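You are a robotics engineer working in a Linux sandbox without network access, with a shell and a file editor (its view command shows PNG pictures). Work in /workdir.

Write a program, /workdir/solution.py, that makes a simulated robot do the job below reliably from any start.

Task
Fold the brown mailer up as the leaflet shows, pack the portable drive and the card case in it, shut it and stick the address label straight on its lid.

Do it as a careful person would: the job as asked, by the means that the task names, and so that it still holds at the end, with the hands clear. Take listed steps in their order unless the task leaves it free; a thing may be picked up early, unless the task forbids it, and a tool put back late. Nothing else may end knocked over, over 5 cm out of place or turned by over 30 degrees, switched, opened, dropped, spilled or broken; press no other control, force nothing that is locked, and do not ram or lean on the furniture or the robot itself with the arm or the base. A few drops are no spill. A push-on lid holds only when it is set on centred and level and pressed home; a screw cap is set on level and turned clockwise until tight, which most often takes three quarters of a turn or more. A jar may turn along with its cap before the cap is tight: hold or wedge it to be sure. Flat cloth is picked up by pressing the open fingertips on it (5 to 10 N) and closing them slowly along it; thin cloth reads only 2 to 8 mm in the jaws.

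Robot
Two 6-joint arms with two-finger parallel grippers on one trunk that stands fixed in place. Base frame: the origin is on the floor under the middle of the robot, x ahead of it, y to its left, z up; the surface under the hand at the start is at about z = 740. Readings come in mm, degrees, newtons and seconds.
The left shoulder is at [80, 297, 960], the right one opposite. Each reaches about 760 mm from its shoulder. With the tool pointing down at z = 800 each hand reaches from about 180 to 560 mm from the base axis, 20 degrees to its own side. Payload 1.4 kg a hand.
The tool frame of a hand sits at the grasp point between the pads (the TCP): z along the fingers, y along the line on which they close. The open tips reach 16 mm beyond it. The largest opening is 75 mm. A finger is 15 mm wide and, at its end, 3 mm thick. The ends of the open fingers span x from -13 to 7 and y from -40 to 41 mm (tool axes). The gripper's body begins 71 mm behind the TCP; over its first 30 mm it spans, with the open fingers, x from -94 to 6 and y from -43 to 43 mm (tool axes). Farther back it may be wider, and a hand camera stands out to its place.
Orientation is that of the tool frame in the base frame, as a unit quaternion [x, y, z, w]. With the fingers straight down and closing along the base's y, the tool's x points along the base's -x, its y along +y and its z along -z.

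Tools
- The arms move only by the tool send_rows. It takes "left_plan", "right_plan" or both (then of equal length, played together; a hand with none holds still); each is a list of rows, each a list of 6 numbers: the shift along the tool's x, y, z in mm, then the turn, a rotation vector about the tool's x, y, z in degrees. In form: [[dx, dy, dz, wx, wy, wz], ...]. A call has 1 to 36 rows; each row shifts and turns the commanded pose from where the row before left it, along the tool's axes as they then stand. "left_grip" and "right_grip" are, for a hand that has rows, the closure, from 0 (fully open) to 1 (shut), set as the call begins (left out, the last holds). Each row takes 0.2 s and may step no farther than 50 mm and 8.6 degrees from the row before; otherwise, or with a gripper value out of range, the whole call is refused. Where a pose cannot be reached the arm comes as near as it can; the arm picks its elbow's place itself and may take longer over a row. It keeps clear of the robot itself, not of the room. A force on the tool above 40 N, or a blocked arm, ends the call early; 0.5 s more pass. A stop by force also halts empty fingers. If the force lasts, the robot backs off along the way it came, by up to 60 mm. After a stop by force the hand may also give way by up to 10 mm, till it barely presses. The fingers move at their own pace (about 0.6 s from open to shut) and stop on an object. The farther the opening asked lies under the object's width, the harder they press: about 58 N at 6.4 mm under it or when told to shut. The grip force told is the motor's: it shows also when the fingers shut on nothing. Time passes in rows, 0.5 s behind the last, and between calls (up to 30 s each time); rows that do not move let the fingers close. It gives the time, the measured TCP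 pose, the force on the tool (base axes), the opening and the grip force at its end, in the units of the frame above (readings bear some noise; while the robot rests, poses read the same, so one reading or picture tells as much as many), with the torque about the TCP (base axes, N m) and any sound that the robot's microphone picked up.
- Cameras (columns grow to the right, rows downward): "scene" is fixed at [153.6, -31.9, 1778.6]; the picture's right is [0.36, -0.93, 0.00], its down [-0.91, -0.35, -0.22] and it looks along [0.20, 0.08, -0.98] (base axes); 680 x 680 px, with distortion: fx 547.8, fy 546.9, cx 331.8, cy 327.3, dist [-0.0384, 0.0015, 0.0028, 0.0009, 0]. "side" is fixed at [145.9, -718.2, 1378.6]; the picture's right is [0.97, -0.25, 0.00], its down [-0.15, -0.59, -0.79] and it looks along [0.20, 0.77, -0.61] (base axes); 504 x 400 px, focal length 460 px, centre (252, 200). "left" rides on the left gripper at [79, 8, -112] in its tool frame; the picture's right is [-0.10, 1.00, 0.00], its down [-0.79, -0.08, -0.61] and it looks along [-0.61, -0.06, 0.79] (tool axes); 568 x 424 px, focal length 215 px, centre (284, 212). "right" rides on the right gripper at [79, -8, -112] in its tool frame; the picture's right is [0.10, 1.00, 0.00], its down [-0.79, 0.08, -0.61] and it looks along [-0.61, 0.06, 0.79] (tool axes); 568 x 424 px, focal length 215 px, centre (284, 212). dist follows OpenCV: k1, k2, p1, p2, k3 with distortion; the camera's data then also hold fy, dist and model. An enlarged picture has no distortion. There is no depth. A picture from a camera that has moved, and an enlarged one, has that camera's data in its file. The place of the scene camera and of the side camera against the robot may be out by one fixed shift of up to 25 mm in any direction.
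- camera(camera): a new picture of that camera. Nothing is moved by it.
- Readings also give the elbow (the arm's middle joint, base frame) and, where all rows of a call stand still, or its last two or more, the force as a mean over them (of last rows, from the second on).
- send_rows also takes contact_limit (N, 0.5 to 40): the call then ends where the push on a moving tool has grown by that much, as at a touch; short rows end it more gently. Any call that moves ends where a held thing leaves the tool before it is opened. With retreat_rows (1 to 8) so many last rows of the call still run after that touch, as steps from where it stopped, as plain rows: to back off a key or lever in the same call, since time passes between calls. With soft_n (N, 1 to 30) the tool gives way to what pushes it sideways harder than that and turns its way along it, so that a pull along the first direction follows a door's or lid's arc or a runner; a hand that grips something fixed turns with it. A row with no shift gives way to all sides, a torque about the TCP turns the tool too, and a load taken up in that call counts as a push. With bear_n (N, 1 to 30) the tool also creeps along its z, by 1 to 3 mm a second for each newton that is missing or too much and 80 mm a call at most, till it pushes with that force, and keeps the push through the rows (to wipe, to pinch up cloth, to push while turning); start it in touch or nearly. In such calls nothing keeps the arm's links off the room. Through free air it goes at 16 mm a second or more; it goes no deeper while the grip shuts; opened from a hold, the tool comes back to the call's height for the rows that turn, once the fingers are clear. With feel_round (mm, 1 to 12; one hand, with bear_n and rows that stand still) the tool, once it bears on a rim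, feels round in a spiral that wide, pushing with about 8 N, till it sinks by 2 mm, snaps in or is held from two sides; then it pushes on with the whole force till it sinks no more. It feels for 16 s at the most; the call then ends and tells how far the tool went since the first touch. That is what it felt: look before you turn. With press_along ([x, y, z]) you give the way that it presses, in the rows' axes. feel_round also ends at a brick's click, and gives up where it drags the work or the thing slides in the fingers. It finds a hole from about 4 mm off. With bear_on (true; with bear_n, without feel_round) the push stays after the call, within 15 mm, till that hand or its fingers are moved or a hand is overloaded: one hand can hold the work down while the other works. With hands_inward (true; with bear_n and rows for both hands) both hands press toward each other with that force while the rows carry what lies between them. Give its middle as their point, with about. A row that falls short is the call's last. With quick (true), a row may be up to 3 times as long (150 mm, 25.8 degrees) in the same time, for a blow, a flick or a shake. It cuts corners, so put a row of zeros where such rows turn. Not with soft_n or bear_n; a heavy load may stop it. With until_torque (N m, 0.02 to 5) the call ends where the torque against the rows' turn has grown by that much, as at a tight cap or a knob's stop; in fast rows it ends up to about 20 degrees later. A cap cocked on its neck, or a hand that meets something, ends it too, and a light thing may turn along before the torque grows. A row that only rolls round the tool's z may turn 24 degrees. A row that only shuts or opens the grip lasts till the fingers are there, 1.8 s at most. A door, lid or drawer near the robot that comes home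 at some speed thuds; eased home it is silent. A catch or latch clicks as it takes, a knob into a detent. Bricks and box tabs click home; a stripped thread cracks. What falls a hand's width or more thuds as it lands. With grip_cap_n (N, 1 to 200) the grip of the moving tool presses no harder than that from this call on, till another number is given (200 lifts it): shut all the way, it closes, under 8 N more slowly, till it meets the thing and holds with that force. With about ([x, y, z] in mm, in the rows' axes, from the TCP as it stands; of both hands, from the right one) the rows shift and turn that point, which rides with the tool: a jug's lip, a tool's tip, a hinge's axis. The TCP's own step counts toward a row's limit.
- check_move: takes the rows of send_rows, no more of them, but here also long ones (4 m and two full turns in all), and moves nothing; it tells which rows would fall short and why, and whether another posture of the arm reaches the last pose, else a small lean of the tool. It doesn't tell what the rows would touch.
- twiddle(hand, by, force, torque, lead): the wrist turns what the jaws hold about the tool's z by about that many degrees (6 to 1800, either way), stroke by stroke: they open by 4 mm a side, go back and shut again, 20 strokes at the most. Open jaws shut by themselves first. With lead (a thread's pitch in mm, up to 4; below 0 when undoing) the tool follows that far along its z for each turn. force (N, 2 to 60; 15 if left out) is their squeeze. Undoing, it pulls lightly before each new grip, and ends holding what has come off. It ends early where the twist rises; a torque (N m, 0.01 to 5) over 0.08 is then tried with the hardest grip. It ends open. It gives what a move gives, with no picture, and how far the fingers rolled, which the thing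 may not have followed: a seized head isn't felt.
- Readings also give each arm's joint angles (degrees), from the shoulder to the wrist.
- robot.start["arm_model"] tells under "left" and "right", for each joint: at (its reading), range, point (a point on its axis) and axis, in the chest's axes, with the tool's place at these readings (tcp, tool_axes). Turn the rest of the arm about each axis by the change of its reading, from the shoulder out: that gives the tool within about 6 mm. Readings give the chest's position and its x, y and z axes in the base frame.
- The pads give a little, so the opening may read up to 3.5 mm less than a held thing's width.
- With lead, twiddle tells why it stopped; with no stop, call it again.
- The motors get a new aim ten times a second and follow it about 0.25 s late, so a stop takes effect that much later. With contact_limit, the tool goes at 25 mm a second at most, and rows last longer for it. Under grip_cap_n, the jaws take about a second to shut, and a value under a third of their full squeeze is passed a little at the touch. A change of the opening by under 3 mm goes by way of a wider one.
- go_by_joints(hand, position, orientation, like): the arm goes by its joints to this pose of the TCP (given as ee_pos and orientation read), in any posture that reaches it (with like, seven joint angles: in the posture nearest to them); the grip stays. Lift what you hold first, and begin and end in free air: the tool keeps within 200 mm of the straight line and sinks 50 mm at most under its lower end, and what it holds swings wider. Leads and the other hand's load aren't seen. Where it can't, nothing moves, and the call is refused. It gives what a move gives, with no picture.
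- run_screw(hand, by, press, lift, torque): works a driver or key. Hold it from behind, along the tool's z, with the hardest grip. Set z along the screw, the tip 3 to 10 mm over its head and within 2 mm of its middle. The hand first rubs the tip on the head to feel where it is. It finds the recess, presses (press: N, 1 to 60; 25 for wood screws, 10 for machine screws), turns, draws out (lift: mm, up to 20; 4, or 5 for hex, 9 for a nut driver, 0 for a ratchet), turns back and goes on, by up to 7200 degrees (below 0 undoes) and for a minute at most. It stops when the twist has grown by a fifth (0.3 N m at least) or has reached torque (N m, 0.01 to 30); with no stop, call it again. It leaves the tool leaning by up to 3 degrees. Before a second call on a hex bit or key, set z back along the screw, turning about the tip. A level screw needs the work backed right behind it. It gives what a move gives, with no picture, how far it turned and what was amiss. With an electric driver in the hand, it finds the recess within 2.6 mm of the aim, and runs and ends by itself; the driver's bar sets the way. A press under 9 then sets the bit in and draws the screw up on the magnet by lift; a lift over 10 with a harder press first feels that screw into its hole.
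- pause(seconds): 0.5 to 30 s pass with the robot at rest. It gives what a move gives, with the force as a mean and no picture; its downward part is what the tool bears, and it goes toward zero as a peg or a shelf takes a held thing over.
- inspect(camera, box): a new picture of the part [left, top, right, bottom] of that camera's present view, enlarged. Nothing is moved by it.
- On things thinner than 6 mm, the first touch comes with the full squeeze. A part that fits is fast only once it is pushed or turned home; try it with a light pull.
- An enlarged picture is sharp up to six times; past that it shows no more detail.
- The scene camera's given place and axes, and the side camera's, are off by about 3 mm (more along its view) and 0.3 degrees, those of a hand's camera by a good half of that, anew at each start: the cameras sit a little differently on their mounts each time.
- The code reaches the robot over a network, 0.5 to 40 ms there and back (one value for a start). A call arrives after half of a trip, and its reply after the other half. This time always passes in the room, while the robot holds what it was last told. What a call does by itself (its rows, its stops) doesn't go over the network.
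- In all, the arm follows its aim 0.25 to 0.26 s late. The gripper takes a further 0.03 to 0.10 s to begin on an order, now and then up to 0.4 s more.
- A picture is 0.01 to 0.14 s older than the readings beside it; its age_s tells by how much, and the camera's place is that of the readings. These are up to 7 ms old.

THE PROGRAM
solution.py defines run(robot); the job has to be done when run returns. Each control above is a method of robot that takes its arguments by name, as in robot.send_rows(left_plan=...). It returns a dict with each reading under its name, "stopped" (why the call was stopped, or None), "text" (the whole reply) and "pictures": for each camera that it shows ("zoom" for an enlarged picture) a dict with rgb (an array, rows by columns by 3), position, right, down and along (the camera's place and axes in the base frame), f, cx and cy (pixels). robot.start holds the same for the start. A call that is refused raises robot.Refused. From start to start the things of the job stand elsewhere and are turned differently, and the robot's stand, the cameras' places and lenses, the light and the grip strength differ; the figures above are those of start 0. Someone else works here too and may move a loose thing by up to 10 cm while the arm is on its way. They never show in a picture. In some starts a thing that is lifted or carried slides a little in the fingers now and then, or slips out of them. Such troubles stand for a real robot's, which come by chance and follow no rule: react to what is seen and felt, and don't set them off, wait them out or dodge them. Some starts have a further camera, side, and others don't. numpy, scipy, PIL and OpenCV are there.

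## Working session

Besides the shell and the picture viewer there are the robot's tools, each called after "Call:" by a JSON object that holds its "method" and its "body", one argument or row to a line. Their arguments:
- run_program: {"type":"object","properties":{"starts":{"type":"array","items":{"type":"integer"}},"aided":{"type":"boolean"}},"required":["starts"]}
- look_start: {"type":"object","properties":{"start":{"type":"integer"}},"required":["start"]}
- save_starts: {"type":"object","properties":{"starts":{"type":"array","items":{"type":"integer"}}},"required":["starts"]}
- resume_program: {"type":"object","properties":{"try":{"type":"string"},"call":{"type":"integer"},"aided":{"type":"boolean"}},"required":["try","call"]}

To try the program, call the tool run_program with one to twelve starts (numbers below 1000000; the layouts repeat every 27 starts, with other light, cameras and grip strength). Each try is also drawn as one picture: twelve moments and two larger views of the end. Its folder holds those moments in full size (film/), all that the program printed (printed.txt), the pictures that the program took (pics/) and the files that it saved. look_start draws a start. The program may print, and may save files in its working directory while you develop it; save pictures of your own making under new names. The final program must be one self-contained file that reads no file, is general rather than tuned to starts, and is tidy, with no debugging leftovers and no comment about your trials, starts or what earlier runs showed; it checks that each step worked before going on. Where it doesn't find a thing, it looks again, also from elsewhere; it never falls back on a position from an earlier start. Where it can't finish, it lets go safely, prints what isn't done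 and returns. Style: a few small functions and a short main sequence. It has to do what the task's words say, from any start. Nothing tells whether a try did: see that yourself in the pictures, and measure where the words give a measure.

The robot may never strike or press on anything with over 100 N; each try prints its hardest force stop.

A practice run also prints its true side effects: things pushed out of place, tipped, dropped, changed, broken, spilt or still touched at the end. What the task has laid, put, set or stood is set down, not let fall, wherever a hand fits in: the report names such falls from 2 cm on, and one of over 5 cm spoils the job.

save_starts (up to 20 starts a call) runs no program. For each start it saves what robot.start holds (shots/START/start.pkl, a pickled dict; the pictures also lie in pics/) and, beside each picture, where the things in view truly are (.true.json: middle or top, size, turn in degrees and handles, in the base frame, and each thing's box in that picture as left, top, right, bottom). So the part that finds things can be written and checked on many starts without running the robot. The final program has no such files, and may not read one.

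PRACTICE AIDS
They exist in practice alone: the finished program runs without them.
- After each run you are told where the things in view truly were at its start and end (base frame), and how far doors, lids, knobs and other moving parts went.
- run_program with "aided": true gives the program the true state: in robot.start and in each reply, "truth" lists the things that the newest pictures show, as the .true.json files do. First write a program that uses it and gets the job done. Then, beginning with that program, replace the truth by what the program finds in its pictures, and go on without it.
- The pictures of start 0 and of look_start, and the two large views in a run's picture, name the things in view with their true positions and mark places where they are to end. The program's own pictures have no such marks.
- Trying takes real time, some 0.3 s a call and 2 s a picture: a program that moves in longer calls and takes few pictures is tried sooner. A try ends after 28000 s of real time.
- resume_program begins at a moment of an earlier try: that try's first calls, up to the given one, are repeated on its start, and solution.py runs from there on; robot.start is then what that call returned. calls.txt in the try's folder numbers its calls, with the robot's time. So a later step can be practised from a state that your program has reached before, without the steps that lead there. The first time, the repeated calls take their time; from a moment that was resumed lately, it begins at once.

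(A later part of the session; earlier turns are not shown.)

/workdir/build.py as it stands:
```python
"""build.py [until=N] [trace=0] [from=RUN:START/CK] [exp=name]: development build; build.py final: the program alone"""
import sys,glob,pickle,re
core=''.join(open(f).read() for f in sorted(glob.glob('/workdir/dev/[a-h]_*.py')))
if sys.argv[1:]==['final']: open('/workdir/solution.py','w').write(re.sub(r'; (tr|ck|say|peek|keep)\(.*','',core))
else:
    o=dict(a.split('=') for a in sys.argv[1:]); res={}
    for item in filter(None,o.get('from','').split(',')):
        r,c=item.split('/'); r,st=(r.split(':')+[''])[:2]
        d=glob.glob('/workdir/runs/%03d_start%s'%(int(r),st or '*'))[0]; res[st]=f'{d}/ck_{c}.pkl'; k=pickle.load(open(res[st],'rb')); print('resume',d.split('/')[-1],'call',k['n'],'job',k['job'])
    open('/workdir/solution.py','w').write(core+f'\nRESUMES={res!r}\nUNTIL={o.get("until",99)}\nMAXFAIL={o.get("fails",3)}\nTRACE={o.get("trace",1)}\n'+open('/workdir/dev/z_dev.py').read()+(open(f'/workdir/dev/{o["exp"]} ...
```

```bash
cd /workdir && python3 build.py final && wc solution.py && sed -n 1,420p solution.py
```

```text
 1733 10825 78753 solution.py
"""Folds a roll-end mailer, packs it, shuts it and labels it. Units: mm, degrees, newtons."""
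import re
from contextlib import suppress
from functools import partial
from itertools import accumulate, product

import cv2
import numpy as np
from scipy.linalg import block_diag
from scipy.spatial.transform import Rotation

# ---------------------------------------------------------------- frames

X, Y, Z = np.eye(3)
TABLE = 740.0
SIDE = {"left": 1, "right": -1}
HAND = {1: "left", -1: "right"}
DOWN = np.diag([-1.0, 1.0, -1.0])


def vec(*values):
    return np.array(values, float)


def first(items):
    return items[0]


def unit(v):
    return v / np.maximum(np.linalg.norm(v, axis=-1, keepdims=True), 1e-9)


def sind(a):
    return np.sin(np.radians(a))


def cosd(a):
    return np.cos(np.radians(a))


def wrap(a, period=360.0):
    return (a + period / 2) % period - period / 2


def turn(vector):
    """Rotation matrix of a rotation vector."""
    return cv2.Rodrigues(np.radians(np.asarray(vector, float)))[0]


def turn_of(R):
    return np.degrees(Rotation.from_matrix(R[:3, :3]).as_rotvec())


def pose(p=(0, 0, 0), R=np.eye(3)):
    T = np.eye(4)
    T[:3, :3], T[:3, 3] = R, p
    return T


def inv(T):
    return pose(-T[:3, :3].T @ T[:3, 3], T[:3, :3].T)


def apply(T, points):
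    return np.asarray(points, float) @ T[:3, :3].T + T[:3, 3]


def about(point, vector):
    R = turn(vector)
    return pose(point - R @ point, R)


def turned(heading):
    return pose(R=turn(Z * heading))


def raised(T, height):
    return pose(height * Z) @ T


def on_table(x, y, heading):
    return pose((x, y, TABLE), turn(Z * heading))


def heading_of(T):
    return np.degrees(np.arctan2(T[1, 0], T[0, 0]))


# ---------------------------------------------------------------- the mailer's pattern
# Mailer frame: origin under the middle of the floor, x toward the lid, y to the left, z up.

HALF = 1.25
DEPTH, WIDTH, HEIGHT = 61.5, 98.3, 63.0
EAR, WING, LID = 95.0, 87.2, 120.0


def mirrored(half):
    return half + [(x, -y) for x, y in half[::-1]]


def pattern():
    """Each panel's parent, a point on its crease, the crease's axis and its outline when flat."""
    panels = {
        "floor": (None, (0, 0), X, mirrored([(-DEPTH, WIDTH), (DEPTH, WIDTH)])),
        "front": ("floor", (-DEPTH, 0), Y,
                  mirrored([(-113, 0.1), (-116, 7.5), (-123.7, 10.5), (-123.7, EAR), (-DEPTH, EAR)])),
        "back": ("floor", (DEPTH, 0), -Y, mirrored([(DEPTH, EAR), (124.6, EAR)])),
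        "lid": ("back", (124.6, 0), -Y, mirrored([(124.6, WING), (244.6, WING)])),
        "flap": ("lid", (244.6, 0), -Y,
                 mirrored([(244.6, 83), (279, 83), (287.5, 81.3), (294.6, 76.6), (299.3, 69.4), (301, 61)])),
    }
    ear = [(64.5, EAR), (64.5, 147.5), (68.3, 151.5), (106, 151.5), (119.5, 126), (121.7, EAR)]
    wing = [(127.5, WING), (128.6, 95), (133, 104.5), (140, 114), (150, 123), (162, 131.5), (178, 141.2),
            (218.6, 141.2), (238, WING)]

    def strip(*half):
        return list(half) + [(-x, y) for x, y in half[::-1]]

    sided = {
        "front ear": ("front", EAR, [(-x, y) for x, y in ear]),
        "back ear": ("back", EAR, ear),
        "wing": ("lid", WING, wing),
        "outer": ("floor", WIDTH, strip((61, WIDTH), (62.7, 104), (62.7, 161.3))),
        "top": ("outer", 161.3, strip((58.5, 161.3), (58.3, 168))),
        "inner": ("top", 168, strip((58.3, 168), (55.3, 228.3), (44, 228.3), (42, 231.5), (22, 231.5), (20, 228.3))),
    }
    for s in (1, -1):
        for name, (parent, crease, outline) in sided.items():
            panels[name, s] = (parent if parent in panels else (parent, s), (0, s * crease), s * X,
                               [(x, s * y) for x, y in outline])
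    return {name: (parent, vec(*crease, HALF), axis, np.array([(x, y, HALF) for x, y in outline]))
            for name, (parent, crease, axis, outline) in panels.items()}


PANELS = pattern()


def folded(angles):
    """Pose of each panel in the mailer frame for these crease angles."""
    poses = {None: np.eye(4)}
    for name, (parent, crease, axis, _) in PANELS.items():
        poses[name] = poses[parent] @ about(crease, axis * angles.get(name, 0.0))
    return poses


def inside(outline, points):
    a, b = outline[:, None, :2], np.roll(outline, 1, 0)[:, None, :2]
    x, y = points[:, 0], points[:, 1]
    spans = (a[..., 1] > y) != (b[..., 1] > y)
    cut = a[..., 0] + (y - a[..., 1]) * (b[..., 0] - a[..., 0]) / (b[..., 1] - a[..., 1] + 1e-12)
    return (spans & (x < cut)).sum(0) % 2 == 1


def rim_samples(spacing=5.0):
    """Points along the panels' outlines: each one's panel, place, outward direction, and whether it lies on a cut."""
    samples = []
    for i, (name, (parent, _, _, outline)) in enumerate(PANELS.items()):
        joined = [panel[3] for other, panel in PANELS.items() if name == panel[0] or other == parent]
        ahead = np.roll(outline, -1, 0)
        sense = np.sign(np.cross(outline, ahead)[:, 2].sum())
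        for a, b in zip(outline, ahead):
            n, outward = int(np.linalg.norm(b - a) / spacing), sense * np.cross(unit(b - a), Z)
            points = a + (b - a) * (np.arange(n)[:, None] + 0.5) / max(n, 1)
            creased = np.any([inside(other, points + outward) for other in joined], 0)
            samples += [(i, point, outward, not crease) for point, crease in zip(points, creased)]
    return [np.array(column) for column in zip(*samples)]


RIM = rim_samples()


def on_panels(poses, owners, points):
    """Where points of the flat pattern lie when their panels have these poses."""
    T = np.array([poses[name] for name in PANELS])[owners]
    return np.einsum("nij,nj->ni", T[:, :3, :3], points) + T[:, :3, 3]


def covered(poses, eye, points, before=np.inf):
    """Which rays from the eye through the points meet a panel (with before: that far ahead of the point)."""
    hit = np.zeros(len(points), bool)
    reach = np.linalg.norm(points - eye, axis=1)
    for name, panel in PANELS.items():
        T = inv(poses[name])
        e, p = apply(T, eye), apply(T, points)
        t = (HALF - e[2]) / (p[:, 2] - e[2] + 1e-9)
        near = (t > 0) & (((1 - t) * reach > before) | np.isinf(before))
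        hit |= near & inside(panel[3], e + t[:, None] * (p - e))
    return hit
# ---------------------------------------------------------------- pictures

# A tint: the weights of the logarithms of red, green and blue, the least value of that sum that counts,
# and a faint and a clear contrast in it.
CARD, PAPER = ((1, 0, -1), -0.35, 0.1, 0.4), ((1.5, 0, -0.5), 0, 0.0, 0.4)
THINGS = {"drive": ((89, 52, 2, 15), ((-1, 0, 1), 0, 0.2, 0.65)),
          "card case": ((69, 44, 2, 14), ((-0.7, 1.7, -1), 0, 0.2, 0.55)),
          "label": ((90, 70, 75, 75), ((0, 0.5, 0.5), 0, 0.3, 1.1))}
LEAFLET = 208.5
SLOTS, PACKING_LEANS = {"drive": (4, -28), "card case": (4, 35)}, (-28, -36)


class View:
    """A picture with its camera; self.T places the camera in the base frame."""

    def __init__(self, picture):
        self.rgb = picture["rgb"]
        axes = np.stack([picture["right"], picture["down"], picture["along"]], 1)
        self.T = pose(picture["position"], Rotation.from_matrix(axes).as_matrix())
        self.f = vec(picture["f"], picture.get("fy", picture["f"]))
        self.centre = vec(picture["cx"], picture["cy"]) - 0.5
        self.dist = picture.get("dist", np.zeros(5))
        self.log = np.log(cv2.GaussianBlur(self.rgb.astype(np.float32), (0, 0), 0.7) + 6)
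        self.warmth, self.light = self.log[..., 0] - self.log[..., 2], self.log[..., :2].mean(-1)
        self.clear = np.ones(self.rgb.shape[:2], np.float32)

    def pixels(self, seen):
        """Pixels of points given in the camera's own frame."""
        x, y = (seen[..., i] / np.maximum(seen[..., 2], 1.0) for i in (0, 1))
        k1, k2, p1, p2, k3 = self.dist
        r = np.minimum(x * x + y * y, 2.0)
        gain = 1 + k1 * r + k2 * r ** 2 + k3 * r ** 3
        bent = [x * gain + 2 * p1 * x * y + p2 * (r + 2 * x * x), y * gain + p1 * (r + 2 * y * y) + 2 * p2 * x * y]
        return np.stack(bent, -1) * self.f + self.centre

    def project(self, points):
        return self.pixels(apply(inv(self.T), points))

    def hide(self, parts, margin):
        """Marks the pixels that these convex parts cover as not to be trusted."""
        for part in parts:
            seen = apply(inv(self.T), part)
            if (seen[:, 2] > 20).sum() > 2:
                hull = cv2.convexHull(np.clip(self.pixels(seen[seen[:, 2] > 20]), -5e3, 5e3).astype(np.int32))
                cv2.fillConvexPoly(self.clear, hull, 0)
                cv2.polylines(self.clear, [hull], True, 0, 2 * margin)

    def sample(self, image, pixels):
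        grid = np.clip(pixels, -1e4, 1e4).astype(np.float32)
        return cv2.remap(image, grid[..., 0], grid[..., 1], cv2.INTER_LINEAR, borderValue=0)


def outline_points(poses, eye, cuts=False):
    """The points of the mailer's outline as seen from the eye: their panels, places when flat and outward directions.
    With cuts, the points of the raised cut edges that face the eye instead."""
    owners, points, outward, cut = RIM
    rays = unit(points - np.array([apply(inv(poses[name]), eye) for name in PANELS])[owners])
    across = np.cross(rays, np.cross(Z, outward))
    shown = np.linalg.norm(across, axis=1) > 0.5
    across = unit(across) * np.where(np.sum(across * outward, 1) < 0, -1, 1)[:, None]
    edge = points + HALF * np.sign(across[:, 2:]) * Z * (not cuts)
    if cuts:
        shown &= cut & (np.sum(rays * outward, 1) < -0.55) & (on_panels(poses, owners, edge)[:, 2] > 8)
    for out, before, card in [(0, 1, False)] if cuts else [(1, np.inf, False), (4, np.inf, False), (-4, np.inf, True)]:
        shown[shown] = covered(poses, eye, on_panels(poses, owners[shown], (edge + out * across)[shown]), before) == card
    return owners[shown], edge[shown], across[shown]


def place_parts(parts, poses, offset=0.0):
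    owners, edge, across = parts
    return on_panels(poses, owners, edge + offset * across)


def find_edges(view, at, normal, span):
    """Along each normal: how far off the step from card to no card lies, and whether there is one."""
    steps = np.arange(-span - 2, span + 2.01, 0.5)
    line = at[:, None] + steps[:, None] * normal[:, None]
    profile = view.sample(view.warmth, line)
    drop = profile[:, :-8] - profile[:, 8:]
    drop[(drop > 1.3)] = 0
    best = np.argmax(drop * (1 - 0.3 * np.abs(steps[4:-4]) / span), 1)
    rows = np.arange(len(at))[:, None]
    window = profile[rows, best[:, None] + np.arange(9)]
    slope = np.maximum(window[:, :-1] - window[:, 1:], 0) ** 2 + 1e-12
    shift = steps[best] + 0.25 + 0.5 * (slope @ np.arange(8)) / slope.sum(1)
    visible = view.sample(view.clear, line).min(1) > 0.99
    return shift, visible & (drop[rows[:, 0], best] > 0.2), visible


def find_cuts(view, at, normal, span):
    """Along each normal: how far off a cut edge lies, as a dark line or the zigzag of its flutes, and whether there is one."""
    steps = np.arange(-span - 3, span + 3.01, 0.5)
    line = at[:, None] + steps[:, None] * normal[:, None]
    along = normal[:, None, ::-1] * (1, -1)
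    light = np.array([view.sample(view.light, line + side * along) for side in np.arange(-3.5, 4)])
    dark, rough = (profile[:, 6:-6] - np.maximum(profile[:, :-12], profile[:, 12:])
                   for profile in (-light.mean(0), np.abs(np.diff(light, 2, axis=0)).mean(0)))
    ridge = np.maximum(dark, 0) + 6 * rough
    best = np.argmax(ridge * (1 - 0.3 * np.abs(steps[6:-6]) / span), 1)
    visible = view.sample(view.clear, line).min(1) > 0.99
    return steps[6:-6][best], visible & (ridge[np.arange(len(at)), best] > 0.12), visible


def match_outline(views, places, poses, span):
    """Seeks the mailer's edges within this many pixels of where they should be; places are its poses in the cameras.
    Returns the matches and how many points were sought."""
    matches, sought = [], 0
    for (i, view), finder in product(enumerate(views), (find_edges, find_cuts)):
        parts = outline_points(poses, inv(places[i])[:3, 3], finder is find_cuts)
        if len(parts[0]):
            at, beside = (view.pixels(apply(places[i], place_parts(parts, poses, out))) for out in (0, 1))
            normal = unit(beside - at)
            shift, good, visible = finder(view, at, normal, span)
            matches.append((i, parts, good, normal, np.sum(at * normal, 1) + shift))
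            sought += visible.sum()
    return matches, max(sought, 20)


def evidence_of(found, sought):
    return found - 1.5 * (sought - found)


def rough_evidence(views, places, poses):
    matches, sought = match_outline(views, places, poses, 3)
    return evidence_of(sum(match[2].sum() for match in matches), sought)


def fit_outline(views, model, prior, spans, start):
    """Fits model(x) -> (the mailer's pose in each camera, its panels' poses) to the outline; x has mean 0 and this prior.
    Returns the evidence for the fit, the share of the outline that was found, x and its covariance."""
    x, firmness = np.array(start, float), np.linalg.inv(prior)
    for span in spans:
        matches, sought = match_outline(views, *model(x), span)

        def misses(y):
            places, poses = model(y)
            return np.concatenate([(np.sum(views[i].pixels(apply(places[i], place_parts(parts, poses))) * normal, 1) - aim)[good]
                                   for i, parts, good, normal, aim in matches] + [[]])

        miss = misses(x)
        J = np.stack([(misses(x + 0.1 * d) - miss) / 0.1 for d in np.eye(len(x))], 1)
        step = np.zeros(len(x))
        for scale in (span / 2, span / 3, span / 4, span / 4):
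            weight = 0.5 / (1 + ((miss + J @ step) / scale) ** 2) ** 2
            information = J.T @ (weight[:, None] * J) + firmness
            step = -np.linalg.solve(information, J.T @ (weight * miss) + firmness @ x)
        x = x + step
    found = np.sum(np.abs(miss + J @ step) < 1.2)
    return evidence_of(found, sought), found / sought, x, np.linalg.inv(information)


def search(view, tint, inner, outer, centre, spans, steps):
    """Tries a shape at all places (x, y, heading) of a grid. Returns the share of its outline that shows
    its colour at the inner points and not at the outer ones, and the place where that share is greatest."""
    weights, least, faint, clear = tint
    image = np.maximum(view.log @ np.float32(weights), np.float32(least))
    xs, ys, headings = (c + np.arange(-(span // step), span // step + 1) * step
                        for c, span, step in zip(centre, spans, steps))
    places, found = corners(xs, ys, [TABLE]), []
    for heading in headings:
        a, b = (view.project(places[:, None] + points @ turn(Z * heading).T) for points in (inner, outer))
        trust = view.sample(view.clear, a) * view.sample(view.clear, b)
        contrast = np.clip((view.sample(image, a) - view.sample(image, b) - faint) / (clear - faint), -0.3, 1.3)
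        share = np.sum(trust * np.tanh(1.5 * contrast), 1) / np.maximum(trust.sum(1), 0.6 * len(inner))
        found.append((share.max(), (*places[share.argmax(), :2], heading)))
    return max(found)


def find_mailer(view, place, angles, spans):
    poses = folded(angles)
    for margin, steps in ((11, (12, 12, 4)), (5, (4, 4, 1.5))):
        parts = outline_points(poses, apply(inv(on_table(*place)), view.T[:3, 3]))
        if len(parts[0]) < 3:
            return 0.0, place
        inner, outer = (place_parts(parts, poses, offset)[::3] for offset in (-margin, margin))
        share, place = search(view, CARD, inner, outer, place, spans, steps)
        spans = np.multiply(steps, 1.5)
    return share, vec(*place)


def find_blank(view, angles):
    return find_mailer(view, (350, 0, 0), angles, (180, 250, 48))


def block_outline(size, eye, margin):
    """Points just inside and just outside the outline of a block (length, width, bottom, top) seen from the eye."""
    inner, outer = [], []
    for axis, sign, along in product((0, 1), (1, -1), np.linspace(-0.36, 0.36, 7)):
        out, edge = np.eye(3)[axis] * sign, np.eye(3)[1 - axis] * along * size[1 - axis]
        edge = edge + out * size[axis] / 2 + Z * (size[2] if eye @ out > size[axis] / 2 else size[3])
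        inner.append(edge - min(margin, 4) * out)
        outer.append(edge + margin * out)
    return np.array(inner), np.array(outer)


def find_block(view, thing, place, spans, lift=0.0):
    size, tint = THINGS[thing]
    size = np.add(size, (0, 0, lift, lift))
    stages = ((9, (6, 6, 12), [1]), (4, (2, 2, 3), [1]), (2.5, (0.7, 0.7, 1), (0.92, 0.96, 1, 1.04)))
    for margin, steps, scales in stages:
        eye = apply(inv(on_table(*place)), view.T[:3, 3])
        flat = size if margin < 9 else (*size[:2], np.mean(size[2:]), np.mean(size[2:]))
        blur = 2 * np.linalg.norm(eye) / view.f[0]
        outlines = [block_outline(np.multiply(flat, (scale, scale, 1, 1)), eye, max(margin, blur)) for scale in scales]
        share, place = max(search(view, tint, *outline, place, spans, steps) for outline in outlines)
        spans = np.multiply(steps, 2)
    return share, vec(*place)


def find_leaflet(view):
    """The middle of the foot of the leaflet, which leans at the back of the bench."""
    up = vec(sind(14), 0, cosd(14))
    edge = [(y * Y, up) for y in np.linspace(-200, 200, 24)]
    edge += [(LEAFLET * s * Y + h * up, -s * Y) for s in HAND for h in np.linspace(10, 200, 12)]
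    edge, inward = np.array(edge).transpose(1, 0, 2)
    return search(view, PAPER, edge + 5 * inward, edge - 5 * inward, (700, -100, 0), (170, 190, 0), (3, 3, 1))


# ---------------------------------------------------------------- the arms

class Stuck(Exception):
    """A step could not be brought to its end."""


class Beaten(Exception):
    """A step has failed again and again."""


def need(condition, reason, failure=Stuck):
    if not condition:
        raise failure(reason)
```

```bash
cd /workdir && sed -n 421,830p solution.py
```

```text
WRIST = vec(44.1, 0, 166.3)
TIP = vec(0, 0, 16)
BAR = vec(6, 0, -57)
AXES = (2, 1, 1, 1, 0, 2)
STIFFNESS = vec(250, 450, 300, 18, 14, 7) * 1000 * np.radians(1) ** 2
LIMITS = np.array([(-140, 140), (-88, 118), (16, 175), (-88, 88), (-88, 88), (-118, 118)], float)


def hand(x, y, z, heading=0.0, lean_x=0.0, lean_y=0.0):
    """A tool pose by its fingertips' place, the heading of the fingers' broad side and the hand's lean."""
    R = turn((-lean_y, lean_x, 0)) @ turn(Z * heading) @ DOWN
    return pose(vec(x, y, z) - R @ TIP, R)


def hand_values(T):
    up = -T[:3, 2]
    lean = unit(up[:2]) * np.degrees(np.arccos(np.clip(up[2], -1, 1)))
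    return vec(*apply(T, TIP), heading_of(turn((lean[1], -lean[0], 0)) @ T[:3, :3] @ DOWN), *lean)


def joints_for(s, T):
    """Joint angles (azimuth, shoulder, elbow, pitch, yaw, roll) that put hand s at the poses T."""
    wrist = T[:, :3, 3] - T[:, :3, :3] @ WRIST - vec(60, 300 * s, 960)
    azimuth = np.degrees(np.arctan2(wrist[:, 1], wrist[:, 0]))
    M = Rotation.from_euler("z", -azimuth[:, None], degrees=True).as_matrix() @ T[:, :3, :3]
    pitch = np.degrees(np.arctan2(M[:, 0, 2], M[:, 2, 2])) % 360
    yaw = -np.degrees(np.arcsin(np.clip(M[:, 1, 2], -1, 1)))
    roll = np.degrees(np.arctan2(M[:, 1, 0], M[:, 1, 1]))
    out, up = np.hypot(wrist[:, 0], wrist[:, 1]) - 20 - 74 * sind(pitch), wrist[:, 2] - 74 * cosd(pitch)
    reach = np.hypot(out, up)
    bend = np.degrees(np.arccos(np.clip((reach ** 2 - 264 ** 2 - 252.25 ** 2) / (2 * 264 * 252.25), -1, 1)))
    shoulder = np.degrees(np.arctan2(out, up) - np.arctan2(252.25 * sind(bend), 264 + 252.25 * cosd(bend)))
    beyond = np.maximum(reach - 516.25, 0)
    return np.stack([azimuth, shoulder, bend + 13.76 - beyond, pitch - shoulder - bend - 13.76, yaw, roll], 1)


def joint_room(s, T):
    """How far the joints stay from their ends at each of the poses T."""
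    q = joints_for(s, np.array(T))
    return np.minimum(q - LIMITS[:, 0], LIMITS[:, 1] - q).min(1)


def elbow(s, poses):
    """The elbow's least bend at these poses. A stretched arm strays from its readings."""
    return joints_for(s, np.array(poses))[:, 2].min()


def frames_of(s, q):
    steps = [pose((60, 300 * s, 960), turn(Z * q[0])), pose(20 * X, turn(Y * q[1])),
             pose(264 * Z, turn(Y * (q[2] - 13.76))), pose(252.25 * Z, turn(Y * (q[3] + 13.76))),
             pose(74 * Z, turn(X * q[4])), pose(R=turn(Z * q[5]))]
    return list(accumulate(steps, np.matmul))


def joint_frames(s, T):
    return frames_of(s, joints_for(s, T[None])[0])


def feasible(s, T):
    """T, or where a joint is at its end, the pose that turns about the fingertips as that joint demands."""
    tip = apply(T, TIP)
    for _ in range(40):
        q = joints_for(s, T[None])[0]
        if joint_room(s, [T])[0] >= 0:
            return T
        if q[2] < LIMITS[2, 0]:
            T = about(tip, 0.5 * unit(np.cross(T[:3, 2], tip - vec(60, 300 * s, 960)))) @ T
        else:
            T = frames_of(s, np.clip(q, LIMITS[:, 0] + 0.3, LIMITS[:, 1] - 0.3))[-1] @ pose(WRIST)
            T = pose(tip - apply(T, TIP)) @ T
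    raise Stuck(f"a pose lies beyond the {HAND[s]} arm's reach")


def twist(axis, point, centre):
    return np.r_[np.radians(np.cross(axis, centre - point)), axis]


# What an arm's readings may miss: joint offsets, sag, shift and tilt of its mount, shift of its camera.
FAULT_SIGMA = np.r_[1, 1, 1, 4, 2.5, 2.2, 0.3, 0.3, 1, 0.6, 0.5, 18, 5, 4, 0.6, 0.8, 1.8, 1.8, 1.8]


def fault_effects(s, T, camera=False):
    """How each fault shifts and turns the tool (or its camera) about the TCP."""
    frames, tcp = joint_frames(s, T), T[:3, 3]
    weight = apply(T, (-54, 0, -126))
    joints = [twist(F[:3, axis], F[:3, 3], tcp) for F, axis in zip(frames, AXES)]
    sag = [j * (np.cross(F[:3, 3] - weight, Z) @ j[3:]) / 100 for F, j in zip(frames[1:], joints[1:])]
    tilt = [twist(axis, frames[0][:3, 3], tcp) for axis in (X, Y)]
    return np.vstack([joints, sag, np.eye(3, 6), tilt, np.c_[T[:3, :3].T * camera, np.zeros((3, 3))]]).T


def fault_prior(s):
    """The faults' covariance: in the middle of its range an arm reads its tool's place nearly true."""
    cov, E = np.diag(FAULT_SIGMA ** 2), fault_effects(s, hand(370, 220 * s, TABLE + 130))[:3]
    return cov - cov @ E.T @ np.linalg.inv(E @ cov @ E.T + 9 * np.eye(3)) @ E @ cov


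def nudged(T, change, centre):
    return pose(change[:3]) @ about(centre, change[3:]) @ T


def give(s, T, force, point):
    """How far the command must lie beyond pose T (shift and turn) to push with this force at this point."""
    joints = np.array([twist(F[:3, axis], F[:3, 3], point) for F, axis in zip(joint_frames(s, T), AXES)])
    return (joints[:, :3] @ force / STIFFNESS) @ joints


def corners(x, y, z):
    return np.array(list(product(x, y, z)), float)


def hand_parts(s, opening):
    """Corner points, in the tool frame, of convex parts that together hold the hand; the last two are its camera."""
    sections = [(16, -6, 2.5), (-14, -32, 7), (-35, -50, 15), (-52, -95, 23), (-72, -95, 38)]
    parts = []
    for side in (1, -1):
        rings = [corners((6, x), (side * opening / 2, side * (opening / 2 + t)), [z]) for z, x, t in sections]
        parts += [np.vstack(rings[:3]), np.vstack(rings[2:])]
    return parts + [corners((-95, 6), (-50, 50), (-71, -101)), corners((-80, -8), (-36, 36), (-101, -200)),
                    corners((-10, 80), (-5 + 5 * s, 5 + 5 * s), (-125, -142)),
                    corners((72, 103), (8 * s - 14, 8 * s + 14), (-112, -144))]


# The upper arm, the forearm, the wrist and its motor, each in the frame of its joint.
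LINKS = [(1, corners((-45, 45), (-45, 45), (-45, 309))), (2, corners((-38, 38), (-38, 38), (-38, 285))),
         (3, corners((-32, 32), (-38, 38), (-32, 106))), (3, corners((-102, -25), (-31, 31), (25, 106)))]


def arm_parts(s, T, opening):
    frames = joint_frames(s, T)
    return [apply(T, part) for part in hand_parts(s, opening)] + [apply(frames[i], part) for i, part in LINKS]


CHEST = corners((-100, 150), (-400, 400), (TABLE, 897))


def room(s, poses, opening=0.0):
    """The least, over these poses, of the joints' room (degrees) and a third of the arm's distance from the chest."""
    parts = [part for T in poses for i, part in enumerate(arm_parts(s, T, opening)) if i != 8]
    skin = np.vstack([(part[:, None] + part).reshape(-1, 3) / 2 for part in parts])
    return min(joint_room(s, poses).min(), np.maximum(skin - CHEST.max(0), CHEST.min(0) - skin).max(1).min() / 3)


def roomiest(options, room_of, wanted=6.0):
    """The first option that leaves the room wanted, else the one that leaves most; and that room."""
    rooms = []
    for option in options:
        rooms.append(room_of(option))
        if rooms[-1] >= wanted:
            break
    return options[np.argmax(rooms)], max(rooms)


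def unstretched(s, T):
    """T, drawn toward the shoulder till the elbow is well bent."""
    inward = pose(10 * unit((vec(60, 300 * s, 0) - T[:3, 3]) * (1, 1, 0)))
    while elbow(s, [T]) < 64:
        T = inward @ T
    return T


# ---------------------------------------------------------------- the robot, and what it believes

FAULTS = {1: slice(0, 19), -1: slice(19, 38), "scene": slice(38, 44), "mailer": slice(44, 47)}
FAR, FOUND = 50.0, 0.5


class Rig:
    """Moves the hands to true poses; keeps one Gaussian belief about the arms' faults, the scene camera's
    and the mailer's place, and refines it with every picture."""

    def __init__(self, robot):
        self.robot, self.reply = robot, robot.start
        self.scene = View(robot.start["pictures"]["scene"])
        self.aim = {s: self.reading(s) for s in HAND}
        self.cov = block_diag(fault_prior(1), fault_prior(-1), np.diag([12, 12, 12, 0.3, 0.3, 0.3, 30, 30, 10]) ** 2)
        self.mean = np.zeros(len(self.cov))
        self.angles = {name: 0.0 for name in PANELS if name != "floor"}
        self.clicks, self.packed, self.rests, self.places = 0, set(), {}, {}

    @property
    def mailer(self):
        return on_table(*self.mean[FAULTS["mailer"]])

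    def reading(self, s):
        quaternion = self.reply[HAND[s] + "_orientation"]
        return pose(self.reply[HAND[s] + "_ee_pos"], Rotation.from_quat(quaternion).as_matrix())

    def opening(self, s):
        return self.reply[HAND[s] + "_grip_width"]

    def load(self, s):
        return self.reply[HAND[s] + "_wrist_force"][2]

    def felt(self, s):
        """The force on a hand in the mailer's axes, mirrored for the right one."""
        return self.reply[HAND[s] + "_wrist_force"] @ self.mailer[:3, :3] * (1, s, 1)

    def short(self, s, T):
        """How far a hand's fingertips are from where T has them."""
        return apply(T, TIP) - apply(self.where(s), TIP)

    def corrected(self, s, T):
        """Where a hand truly is when it reads T."""
        return nudged(T, fault_effects(s, T) @ self.mean[FAULTS[s]], T[:3, 3])

    def aim_for(self, s, T):
        aim = T
        for _ in range(3):
            aim = aim @ inv(self.corrected(s, aim)) @ T
        return aim

    def where(self, s):
        return self.corrected(s, self.reading(s))

    def aimed(self, s):
        return self.corrected(s, self.aim[s])

    def room(self, s, poses, opening=0.0):
        """The arm keeps clear of the chest by its readings, so both these and its true poses need room."""
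        return room(s, poses + [self.aim_for(s, T) for T in poses], opening)

    def within_reach(self, s, T, axis=Y, wanted=6.0):
        """T, turned about this axis through the fingertips by as little as the arm needs."""
        poses = [about(apply(T, TIP), axis * lean) @ T for lean in sorted(range(-30, 31, 2), key=abs)]
        return roomiest(poses, lambda option: self.room(s, [option]), wanted)[0]

    def at(self, s, x, y, z, heading=0.0, lean_x=0.0, lean_y=0.0):
        """A pose in the mailer's frame, given as for the left hand and mirrored for the right."""
        return self.within_reach(s, self.mailer @ hand(x, s * y, z, s * heading, lean_x, s * lean_y), self.mailer[:3, 1])

    def row_poses(self, paths, step):
        """Poses, row by row, through each hand's waypoints; the hands pass their waypoints together."""
        last = {s: hand_values(self.aim[s]) for s in paths}
        poses = {s: [] for s in paths}
        for i in range(max(map(len, paths.values()))):
            goal = {s: hand_values(feasible(s, path[min(i, len(path) - 1)])) for s, path in paths.items()}
            change = np.array([goal[s] - last[s] for s in paths])
            turning = np.hypot(change[:, 3], np.linalg.norm(change[:, 4:], axis=1)).max()
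            n = int(max(np.linalg.norm(change[:, :3], axis=1).max() / step, turning / 6.5)) + 1
            for s in paths:
                poses[s] += [feasible(s, hand(*values)) for values in np.linspace(last[s], goal[s], n + 1)[1:]]
            last = goal
        return poses

    def play(self, poses, **orders):
        """Sends one call's rows. Returns why they were stopped, if they were."""
        for s, path in poses.items():
            rows = [inv(a) @ b for a, b in zip([self.aim[s]] + path, path)]
            orders[HAND[s] + "_plan"] = [np.r_[row[:3, 3], turn_of(row)].round(4).tolist() for row in rows]
        pressed = {s: self.reading(s) for s in HAND if self.load(s) > 10}
        try:
            self.reply = self.robot.send_rows(**orders)
        except self.robot.Refused as refusal:
            raise Stuck(str(refusal))
        self.aim.update({s: path[-1] for s, path in poses.items()})
        self.clicks += self.reply["text"].count("click")
        shortfalls = [float(mm) for mm in re.findall(r"short by ([\d.]+) mm", self.reply["text"])]
        if self.reply["stopped"] or max(shortfalls, default=0) > 10:
            self.aim = {s: pressed.get(s, self.reading(s)) for s in HAND}
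            return self.reply["stopped"] or "a hand fell short of its aim"

    def move(self, paths, step=40, grip=None, wait=0, carrying=False, **orders):
        """Takes each hand along its path in rows of this many mm, after setting its grip."""
        poses = self.row_poses({s: [self.aim_for(s, T) for T in path] for s, path in paths.items()}, step)
        for s in paths:
            poses[s] += [poses[s][-1]] * wait
            if grip is not None:
                orders[HAND[s] + "_grip"] = float(grip)
        idle, slips = {s: [self.aim[s]] for s in HAND if s not in paths}, 0
        while any(poses.values()):
            stop = self.play({s: path[:36] for s, path in poses.items()}, **orders)
            if not stop:
                poses = {s: path[36:] for s, path in poses.items()}
            elif "left the tool" in stop and not carrying and slips < 8:
                row, slips = int(re.search(r"row (\d+)|$", stop)[1] or 1), slips + 1
                poses = self.row_poses({**idle, **{s: path[min(row, len(path)) - 1:] for s, path in poses.items()}}, 12)
            else:
                raise Stuck(stop)

    def reach(self, s, T, **options):
        """Moves to T in free air, and makes up for what the joints' friction leaves."""
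        self.move({s: [T]}, **options)
        for _ in range(2):
            if np.linalg.norm(self.short(s, T)) > 2:
                self.move({s: [pose(0.8 * self.short(s, T)) @ self.aimed(s)]}, step=3, carrying=options.get("carrying", False))

    def grip(self, s, closure, force=200):
        aims = dict(self.aim)
        if self.play({s: [self.aim[s]] * 5}, grip_cap_n=force, **{HAND[s] + "_grip": float(closure)}):
            self.play(self.row_poses({s: [T] for s, T in aims.items()}, 12))

    def touch(self, s, T, start=7.0, lowest=-9.0, stride=2.0, **options):
        """Lowers the hand from above T till it bears on something. Returns T at the height of that touch."""
        for height in np.arange(start, lowest, -stride):
            self.move({s: [pose(height * Z) @ T]}, step=15, **options)
            if self.load(s) > 4.5:
                break
        return pose((self.where(s)[2, 3] - T[2, 3]) * Z) @ T

    def pushing(self, s, T, force, part=TIP):
        """The aim at which this part of the hand, held at T, presses with this force (mailer's axes, mirrored)."""
        point = apply(T, part)
        return nudged(T, give(s, T, self.mailer[:3, :3] @ (vec(1, s, 1) * force), point), point)

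    def bearing(self, s, force, counter=(0, 0)):
        """The aim at which a hand that rests on the mailer presses it down, and counters the other one's push."""
        T, part = self.rests[s]
        return self.pushing(s, T, (*counter, -force), part)

    def settle(self, *hands):
        """The record of a command drifts in contact and is lost at a stop; in free air the command is about where the hand is."""
        for s in hands:
            off = inv(self.aim[s]) @ self.reading(s)
            self.aim[s] = self.aim[s] @ pose(0.7 * off[:3, 3], turn(0.7 * turn_of(off)))

    def view(self, camera, centre=None, radius=None):
        """A new picture of a hand's camera or of the scene camera, which may be enlarged round a point."""
        name = HAND.get(camera, camera)
        if radius and camera == "scene":
            half = radius * self.scene.f[0] / np.linalg.norm(centre - self.scene.T[:3, 3])
            middle = np.clip(self.scene.project(centre), half, np.array(self.scene.rgb.shape[1::-1]) - half)
            box = np.r_[middle - half, middle + half].round().astype(int).tolist()
            view = View(self.robot.inspect(camera=name, box=box)["pictures"]["zoom"])
        else:
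            view = View(self.robot.camera(camera=name)["pictures"][name])
        view.camera, view.read = camera, view.T
        view.pivot = (self.reading(camera) if camera in HAND else view.T)[:3, 3]
        view.effects = np.zeros((6, len(self.mean)))
        view.effects[:, FAULTS[camera]] = fault_effects(camera, self.reading(camera), True) if camera in HAND else np.eye(6)
        view.T = nudged(view.read, view.effects @ self.mean, view.pivot)
        for s in HAND:
            parts = arm_parts(s, self.where(s), self.opening(s))
            view.hide(parts[:6] if s == camera else parts, 5)
        view.hide([CHEST], 5)
        return view

    def first_guess(self, views, angles):
        """Searches each view for the mailer. Returns the shifts of the cameras and of the mailer that explain it."""
        believed = self.mean[FAULTS["mailer"]]
        found = [find_mailer(view, believed, angles, (132, 132, 36)) for view in views]
        best = max(zip(found, views), key=lambda f: f[0][0] + 0.2 * (f[1].camera == "scene"))[0][1]
        shifts = []
        for view, (share, place) in zip(views, found):
            D = on_table(*best) @ inv(on_table(*place)) if share > 0.3 else np.eye(4)
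            shifts += [apply(D, view.pivot) - view.pivot, turn_of(D)]
        return np.concatenate(shifts + [best - believed])

    def fit(self, views, guesses, moved, crease):
        """The best fit among the guesses, and among all angles of this crease if one is named:
        its evidence, the share of the outline found, and the new belief."""
        cov = self.cov.copy()
        cov[FAULTS["mailer"], FAULTS["mailer"]] += np.diag([moved, moved, moved / 3]) ** 2
        H = np.vstack([view.effects for view in views] + [np.eye(len(cov))[FAULTS["mailer"]]])
        play = [vec(0.8, 0.8, 0.8, 0.35, 0.35, 0.25) * (1 if view.camera in HAND else 0.05) for view in views]
        spread = H @ cov @ H.T + np.diag(np.r_[np.concatenate(play), 0, 0, 0] ** 2)
        poses = folded({**self.angles, **guesses[0]})
        bent = [12 if any(name in guess for guess in guesses) else 3 if poses[name][2, 2] < 0.97 else 1 for name in self.angles]
        prior, gain = block_diag(spread, np.diag(bent) ** 2), cov @ H.T @ np.linalg.inv(spread)
        expected, n = H @ self.mean, len(H)

        def placed(x):
            z = expected + x[:n]
            return [inv(nudged(v.read, z[6 * i:6 * i + 6], v.pivot)) @ on_table(*z[-3:]) for i, v in enumerate(views)]

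        def refined(angles, start, spans):
            def bent_by(x):
                return {name: angles[name] + change for name, change in zip(self.angles, x[n:])}

            fit = fit_outline(views, lambda x: (placed(x), folded(bent_by(x))), prior, spans, np.r_[start, [0] * len(bent)])
            return *fit, bent_by(fit[2])

        start = self.first_guess(views, {**self.angles, **guesses[0]}) if moved >= FAR else np.zeros(n)
        fits = [refined({**self.angles, **guess}, start, (20, 12, 7, 4, 2.5, 2)) for guess in guesses]
        if crease:
            *_, x, _, angles = max(fits, key=first)
            trials = [{**angles, crease: angle} for angle in range(-25, 116, 5)]
            fits.append(refined(max(trials, key=lambda trial: rough_evidence(views, placed(x), folded(trial))), x[:n], (5, 3, 2)))
        evidence, share, x, left, angles = max(fits, key=first)
        return evidence, share, self.mean + gain @ x[:n], cov - gain @ (spread - left[:n, :n]) @ gain.T, angles

    def look(self, cameras, *guesses, moved=3.0, crease=None):
        """Fits the mailer to new pictures. It may have moved by so much, and the creases that the guesses name
        may be far off their last angles. Tells whether it was found."""
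        centre = apply(self.mailer, (np.interp(self.angles["back"], (0, 90), (90, 20)), 0, 40))
        views = [self.view(camera, centre, 320) for camera in cameras]
        evidence, share, *belief = self.fit(views, guesses or [{}], moved, crease)
        if share < 0.8 and moved < FAR:
            far = self.fit(views, guesses or [{}], FAR, crease)
            share, *belief = far[1:] if far[0] > evidence + 40 else (share, *belief)
        found = share > FOUND
        if found:
            self.mean, self.cov, self.angles = belief
        return found


# ---------------------------------------------------------------- the bench

READY = (-20, 230, 130, -25, -8, 28)
PINS = {1: (-13, 32, -95, -19, 12), -1: (-15, 32, 0, -34, 14)}
LOOKOUTS = ((290, 390, 230), (450, 290, 210), (330, 150, 230))
PRESS, TRIES, EASY = 20.0, 4, 1.0


def go(rig, s, *places, **options):
    rig.move({s: [rig.at(s, *place) for place in places]}, **options)


def dwell(rig, seconds):
```

```bash
cd /workdir && sed -n 830,1135p solution.py
```

```text
def dwell(rig, seconds):
    """A fold that is held sets further."""
    rig.reply = rig.robot.pause(seconds=seconds)
    rig.clicks += rig.reply["text"].count("click")


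def aside(rig, s, place=READY):
    """A pose beside the mailer, however that is turned."""
    u, v, z, heading, lean_x, lean_y = place
    x, y = rig.mailer[:2, 3]
    T = hand(max(x, 350) + u, s * max(s * y + v, -60), TABLE + z, s * heading, lean_x, s * lean_y)
    return rig.within_reach(s, unstretched(s, T))


def step_aside(rig, place):
    rig.move({s: [aside(rig, s, place)] for s in HAND})
    rig.settle(*HAND)


def see(rig, *guesses, moved=4.0, crease=None):
    """Takes both hands aside and looks at the mailer; from other places too, till it is made out."""
    for place in (READY, (-70, 190, 190, 0, -10, 25), (0, 270, 200, -70, -10, 30)):
        if attempt(rig, step_aside, place) and rig.look([1, -1, "scene"], *guesses, moved=moved, crease=crease):
            return
    raise Stuck("the mailer cannot be made out")


def locate(rig, thing, hands, finder):
    """Looks for a thing from one place after another."""
    for x, y, z in LOOKOUTS:
        rig.move({s: [rig.within_reach(s, hand(x, s * y, TABLE + z, 0, -10, 0))] for s in hands})
        for camera in ("scene", *hands):
            share, place = finder(rig.view(camera))
            if share > FOUND:
                rig.places[thing] = vec(*place)
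                return rig.places[thing]
    raise Stuck(f"the {thing} is nowhere to be seen")


def locate_loose(rig, thing):
    s, place, spans = (-1, (470, -400, 0), (230, 220, 48)) if thing == "label" else (1, (430, 230, 0), (300, 280, 90))
    locate(rig, thing, [s], lambda view: find_block(view, thing, place, spans))


def calibrate(rig):
    """Shows the flat mailer to each hand's camera from several sides."""
    for s in HAND:
        rig.move({-s: [aside(rig, -s, (-20, 330, 170, -60, 0, 10))], s: [aside(rig, s)]}, grip=1)
        for i, place in enumerate(((-20, 120, 120, -90, 0, 25), (70, 70, 100, 0, -25, 0),
                                   (-10, 10, 100, -45, 0, 0), (30, 60, 100, 50, 0, 10))):
            rig.move({s: [aside(rig, s, place)]})
            rig.look([s, "scene"], moved=2 if i else FAR)
    see(rig)


def survey(rig):
    rig.mean[FAULTS["mailer"]] = locate(rig, "mailer", HAND, lambda view: find_blank(view, rig.angles))
    calibrate(rig)
    locate(rig, "leaflet", HAND, find_leaflet)
    for thing in THINGS:
        locate_loose(rig, thing)


# For each part of the work: how far ahead and to the right of the mailer's middle it needs room.
ROOM = {"flat": ((310, 155), (75, 270)), "walls": ((85, 262),), "right side": ((125, 345), (105, 392)),
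        "packing": ((215, 175),), "lid": ((215, 175),), "label": ((70, 190),)}


def station(rig, work):
    """Where the mailer should lie for this work: in both arms' reach, clear of the leaflet and the label's feeder."""
    far, middle, _ = rig.places["leaflet"]
    x = {"flat": np.clip(385, far - 372, far - 312), "walls": min(408, far - 205), "right side": min(400, far - 205),
         "packing": 370 + np.clip(4.5 * heading_of(rig.mailer), 0, 60), "lid": min(370, far - 238), "label": 490}[work]
    y = np.clip(middle + 40, -100, -25) if work == "flat" else -25
    feeder = apply(on_table(*rig.places["label"]), corners(np.linspace(-45, 97, 20), np.linspace(-60, 60, 17), [0]))
    for ahead, aside in ROOM[work]:
        y = feeder[feeder[:, 0] < x + ahead, 1].max(initial=y - aside) + aside
    return on_table(x, y, 12 * (work == "label"))


def plant(rig, s, x, y, *lean, height=3, grip=1.0, force=PRESS):
    """Presses the fingertips on the card, or on what lies on it up to this height."""
    go(rig, s, (x, y, 110, *lean), (x, y, height + 22, *lean), grip=grip, grip_cap_n=200)
    rig.rests[s] = rig.touch(s, rig.at(s, x, y, height, *lean), lowest=-6 - height), TIP
    rig.move({s: [rig.bearing(s, force)]}, step=12)


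def hold_down(rig, s, *place, **options):
    plant(rig, s, *place, **options)
    confirm(rig, -s)


def confirm(rig, camera):
    before = rig.mailer
    rig.look([camera, "scene"])
    need(np.linalg.norm((rig.mailer - before)[:2, 3]) < 10, "the mailer has been moved")


def let_up(rig, s, height=110):
    T, _ = rig.rests.pop(s)
    rig.move({s: [T, raised(T, 12)]}, step=10)
    rig.move({s: [raised(T, height)]})
    rig.settle(s)


def halfway(start, goal):
    """A place on the mailer's way that keeps it off the label's feeder."""
    return on_table(min(start[0, 3], goal[0, 3]), max(start[1, 3], goal[1, 3]), (heading_of(start) + heading_of(goal)) / 2)


def turnable(rig):
    return all(rig.angles["outer", s] < 15 for s in HAND)


def tow(rig, goals, slack):
    """Takes fingertips that bear on the card to these poses; the aims run ahead by as much as friction demands."""
    leads = {s: apply(rig.aimed(s), TIP) - apply(rig.where(s), TIP) for s in goals}
    for _ in range(14):
        rig.move({s: [pose(leads[s]) @ goals[s] if s in goals else aside(rig, s)] for s in HAND}, step=10)
        shorts = {s: rig.short(s, T) * (1, 1, 0) for s, T in goals.items()}
        if np.linalg.norm(list(shorts.values()), axis=1).max() < slack:
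            break
        for s, short in shorts.items():
            leads[s] = np.clip(leads[s] + short + 0.3 * (rig.load(s) - 9) * Z, -60, 60)


def drag(rig, goal):
    """Slides the mailer along under the fingertips, which cling to it better than the table does.
    Turning it takes both hands, on the side flaps."""
    ahead = np.clip(370 - min(rig.mailer[0, 3], goal[0, 3]), 0, 100) * (rig.angles["back"] < 10)
    spots = {s: (ahead, 140, -90, 0, 15) for s in HAND} if turnable(rig) else {1: PINS[1]}
    for s, spot in spots.items():
        plant(rig, s, *spot, height=20 if rig.packed else 3, force=9)
    tips = {s: apply(inv(rig.mailer) @ rig.where(s), TIP) * (1, s, 1) for s in spots}
    for place, slack in ((halfway(rig.mailer, goal), 20), (goal, 3)):
        rig.mean[FAULTS["mailer"]] = *place[:2, 3], heading_of(place)
        tow(rig, {s: rig.at(s, *tips[s], *spot[2:]) for s, spot in spots.items()}, slack)
    rig.rests.update({s: (rig.where(s), TIP) for s in spots})
    rig.move({s: [rig.bearing(s, 5)] for s in spots}, step=8)
    for s in spots:
        let_up(rig, s)


def lies_at(rig, goal, slack=12.0):
    off = inv(goal) @ rig.mailer
    return np.hypot(*off[:2, 3]) < slack and abs(heading_of(off)) < slack / 3


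def bring(rig, work, mover=drag, slack=12.0):
    for tries_left in range(TRIES, -1, -1):
        goal = station(rig, work)
        if mover is drag and not turnable(rig):
            goal = pose(goal[:3, 3], rig.mailer[:3, :3])
        if lies_at(rig, goal, slack if tries_left else 2 * slack):
            return
        need(tries_left, "the mailer cannot be slid to where there is room", Beaten)
        attempt(rig, mover, goal)
        see(rig, moved=FAR)


def withdraw(rig):
    """Lets go of the card and takes the hands back the way their fingers point, then up; or else straight up."""
    for s in sorted(HAND, key=lambda s: s in rig.rests):
        rig.rests.pop(s, None)
        for back in (60, 0, 0):
            with suppress(Stuck):
                opening = max(rig.opening(s) + 12, 50 * (rig.opening(s) > 7))
                if apply(rig.where(s), TIP)[2] < TABLE + 250 and opening < 72:
                    rig.move({s: [rig.where(s)]}, grip=1 - opening / 75, grip_cap_n=200, wait=3)
                T = rig.where(s) @ pose((0, 0, -back))
                rig.move({s: [T, raised(T, max(TABLE + 130 - apply(T, TIP)[2], 0))]}, step=15)
                rig.settle(s)
                break


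def attempt(rig, action, *arguments):
    """Runs an action; where it gets stuck, frees the hands. Tells whether it ran to its end."""
    try:
        action(rig, *arguments)
        return True
    except Stuck as reason:
        print(f"Backing off, as {reason}.")
        withdraw(rig)
        return False


# ---------------------------------------------------------------- the drive and the card case

def footprint(thing, place):
    length, width = THINGS[thing][0][:2]
    return apply(on_table(*place), corners(np.linspace(-0.5, 0.5, 5) * length, np.linspace(-0.5, 0.5, 3) * width, [0]))


def zones(rig, thing):
    """Outlines of where a loose thing must not lie: where the mailer and the hands will go, the leaflet,
    the other thing, and beyond the bench's edges."""
    far, middle, _ = rig.places["leaflet"]
    flat, parts = station(rig, "flat"), []
    blank = np.vstack([apply(folded(rig.angles)[name], panel[3]) for name, panel in PANELS.items()])
    parts.append(apply(rig.mailer, blank))
    if rig.angles["back"] < 20:
        parts = [np.vstack([apply(T, blank) for T in (rig.mailer, halfway(rig.mailer, flat), flat)]),
                 apply(flat, corners((150, 245), (0, 255), [0]))]
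    parts += [corners((0, 500), (-900, 900), [0]), corners((far - 20, 1200), (-900, middle + 255), [0]),
              corners((far + 90, 1200), (-900, 900), [0]), corners((0, 1200), (middle + 485, 1200), [0])]
    parts += [footprint(other, rig.places[other]) for other in SLOTS if other != thing]
    return [cv2.convexHull(np.float32(part[:, :2])) for part in parts]


def clearance(outlines, thing, place):
    return min(-cv2.pointPolygonTest(outline, (x, y), True)
               for outline in outlines for x, y, _ in footprint(thing, place))


def grasp_on(place, way):
    """The left hand across a thing that lies at this place."""
    flip, lean, tilt = way
    return on_table(*place) @ turned(flip) @ hand(0, 0, 6 + abs(tilt) / 6, 0, lean, tilt)


def way_for(rig, places, leans):
    """A way to grasp that the arm can take at the first place and keep, without its tilt, at the others;
    and the room that it leaves, which a stretched elbow brings down to EASY."""
    def room_of(way):
        grasps = [grasp_on(places[0], way)] + [grasp_on(place, (0, way[1], 0)) for place in places[1:]]
        poses = [raised(T, height) for T in grasps for height in (0, 55)]
        return min(rig.room(1, poses, 75), np.interp(elbow(1, poses), (16, 52, 64), (0, EASY, 5)))

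    return roomiest([(flip, lean, tilt) for tilt in (0, -7, 7, -14, 14) for lean in leans for flip in (0, 180)], room_of, 5)


def sight(rig, thing, goal, leans):
    """Hovers over a thing till it is seen twice in the same place. Returns the grasp and its lean."""
    for looks in range(2 * TRIES):
        place = rig.places[thing]
        way, ease = way_for(rig, [place, goal], leans)
        need(ease > 0, f"the {thing} lies out of reach")
        T = grasp_on(place, way)
        over = [raised(rig.aimed(1), max(TABLE + 100 - rig.aimed(1)[2, 3], 0)), raised(T, 90)]
        rig.move({1: over * bool(np.linalg.norm(rig.short(1, T)[:2]) > 20) + [raised(T, 55 - 10 * (looks % 2))]}, grip=0)
        rig.settle(1)
        view = rig.view(1)
        share, seen = max((find_block(view, thing, place, spans) for spans in ((12, 12, 12), (120, 120, 90))), key=first)
        if share < FOUND:
            locate_loose(rig, thing)
            continue
        rig.places[thing] = vec(*seen[:2], place[2] + wrap(seen[2] - place[2], 180))
        if looks and np.abs(rig.places[thing] - place).max() < 5:
            return grasp_on(rig.places[thing], way), way[1]
    raise Stuck(f"the {thing} is not where it was seen")


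def set_down(rig, thing, end):
    """Lowers a held thing till it stands, and lets it go."""
    rig.touch(1, end, start=apply(rig.where(1), TIP)[2] - apply(end, TIP)[2] - 3, stride=3, carrying=True)
    rig.grip(1, 1 - (THINGS[thing][0][1] + 8) / 75)
    rig.move({1: [raised(rig.where(1), 30)]}, step=10)


def carry(rig, thing, goal, leans, way_in):
    """Picks a thing up and sets it down at the goal; way_in(pose at the goal) gives the waypoints to it."""
    T, lean = sight(rig, thing, goal, leans)
    width = THINGS[thing][0][1]
    rig.reach(1, raised(T, 20), grip=max(1 - (width + 20) / 75, 0), step=15)
    rig.move({1: [raised(rig.aimed(1), -20)]}, step=8)
    need(rig.short(1, T)[2] > -5, f"a finger came down on the {thing}")
    rig.grip(1, 1, force=30)
    need(abs(rig.opening(1) - width) < 5, f"the jaws missed the {thing}")
    end = grasp_on(goal, (0, lean, 0))
    try:
        rig.move({1: [raised(T, 30), *way_in(end)]}, step=20, carrying=True)
    except Stuck:
        if rig.opening(1) > width - 6 and "left the tool" not in rig.reply["text"]:
            set_down(rig, thing, raised(rig.where(1), end[2, 3] - rig.where(1)[2, 3]))
        raise
    rig.places[thing] = vec(*goal)
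    need(rig.opening(1) > width - 6, f"the {thing} slipped out of the jaws")
    set_down(rig, thing, end)


def out_of_the_way(rig, thing):
    place = rig.places[thing]
    return clearance(zones(rig, thing), thing, place) > 5 and way_for(rig, [place], PACKING_LEANS)[1] > EASY


def set_aside(rig, thing):
    """Moves a thing to the far left of the bench, lying as it will be packed."""
    outlines, middle = zones(rig, thing), rig.places["leaflet"][1]
    places = [(x, y, 0) for x in range(540, 700, 10) for y in middle + np.arange(150, 470, 10)]
    goal = max(places, key=lambda place: min(clearance(outlines, thing, place), 20) + place[1] / 100
               - max(np.hypot(place[0] - 60, place[1] - 300) - 500, 0) / 8)
    leans = (-28, -40, -50, -15, 0, 12, 25)
    if way_for(rig, [rig.places[thing], goal], leans)[1] <= 0:
        goal = (340, rig.places[thing][1], 0)
    carry(rig, thing, goal, leans, lambda end: [raised(end, 30), raised(end, 16)])
    sight(rig, thing, goal, PACKING_LEANS)


def clear_bench(rig):
    for thing in sorted(SLOTS, key=lambda thing: -rig.places[thing][0]) * TRIES:
        if not out_of_the_way(rig, thing):
            attempt(rig, set_aside, thing)
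    see(rig)


# ---------------------------------------------------------------- folding the walls
```

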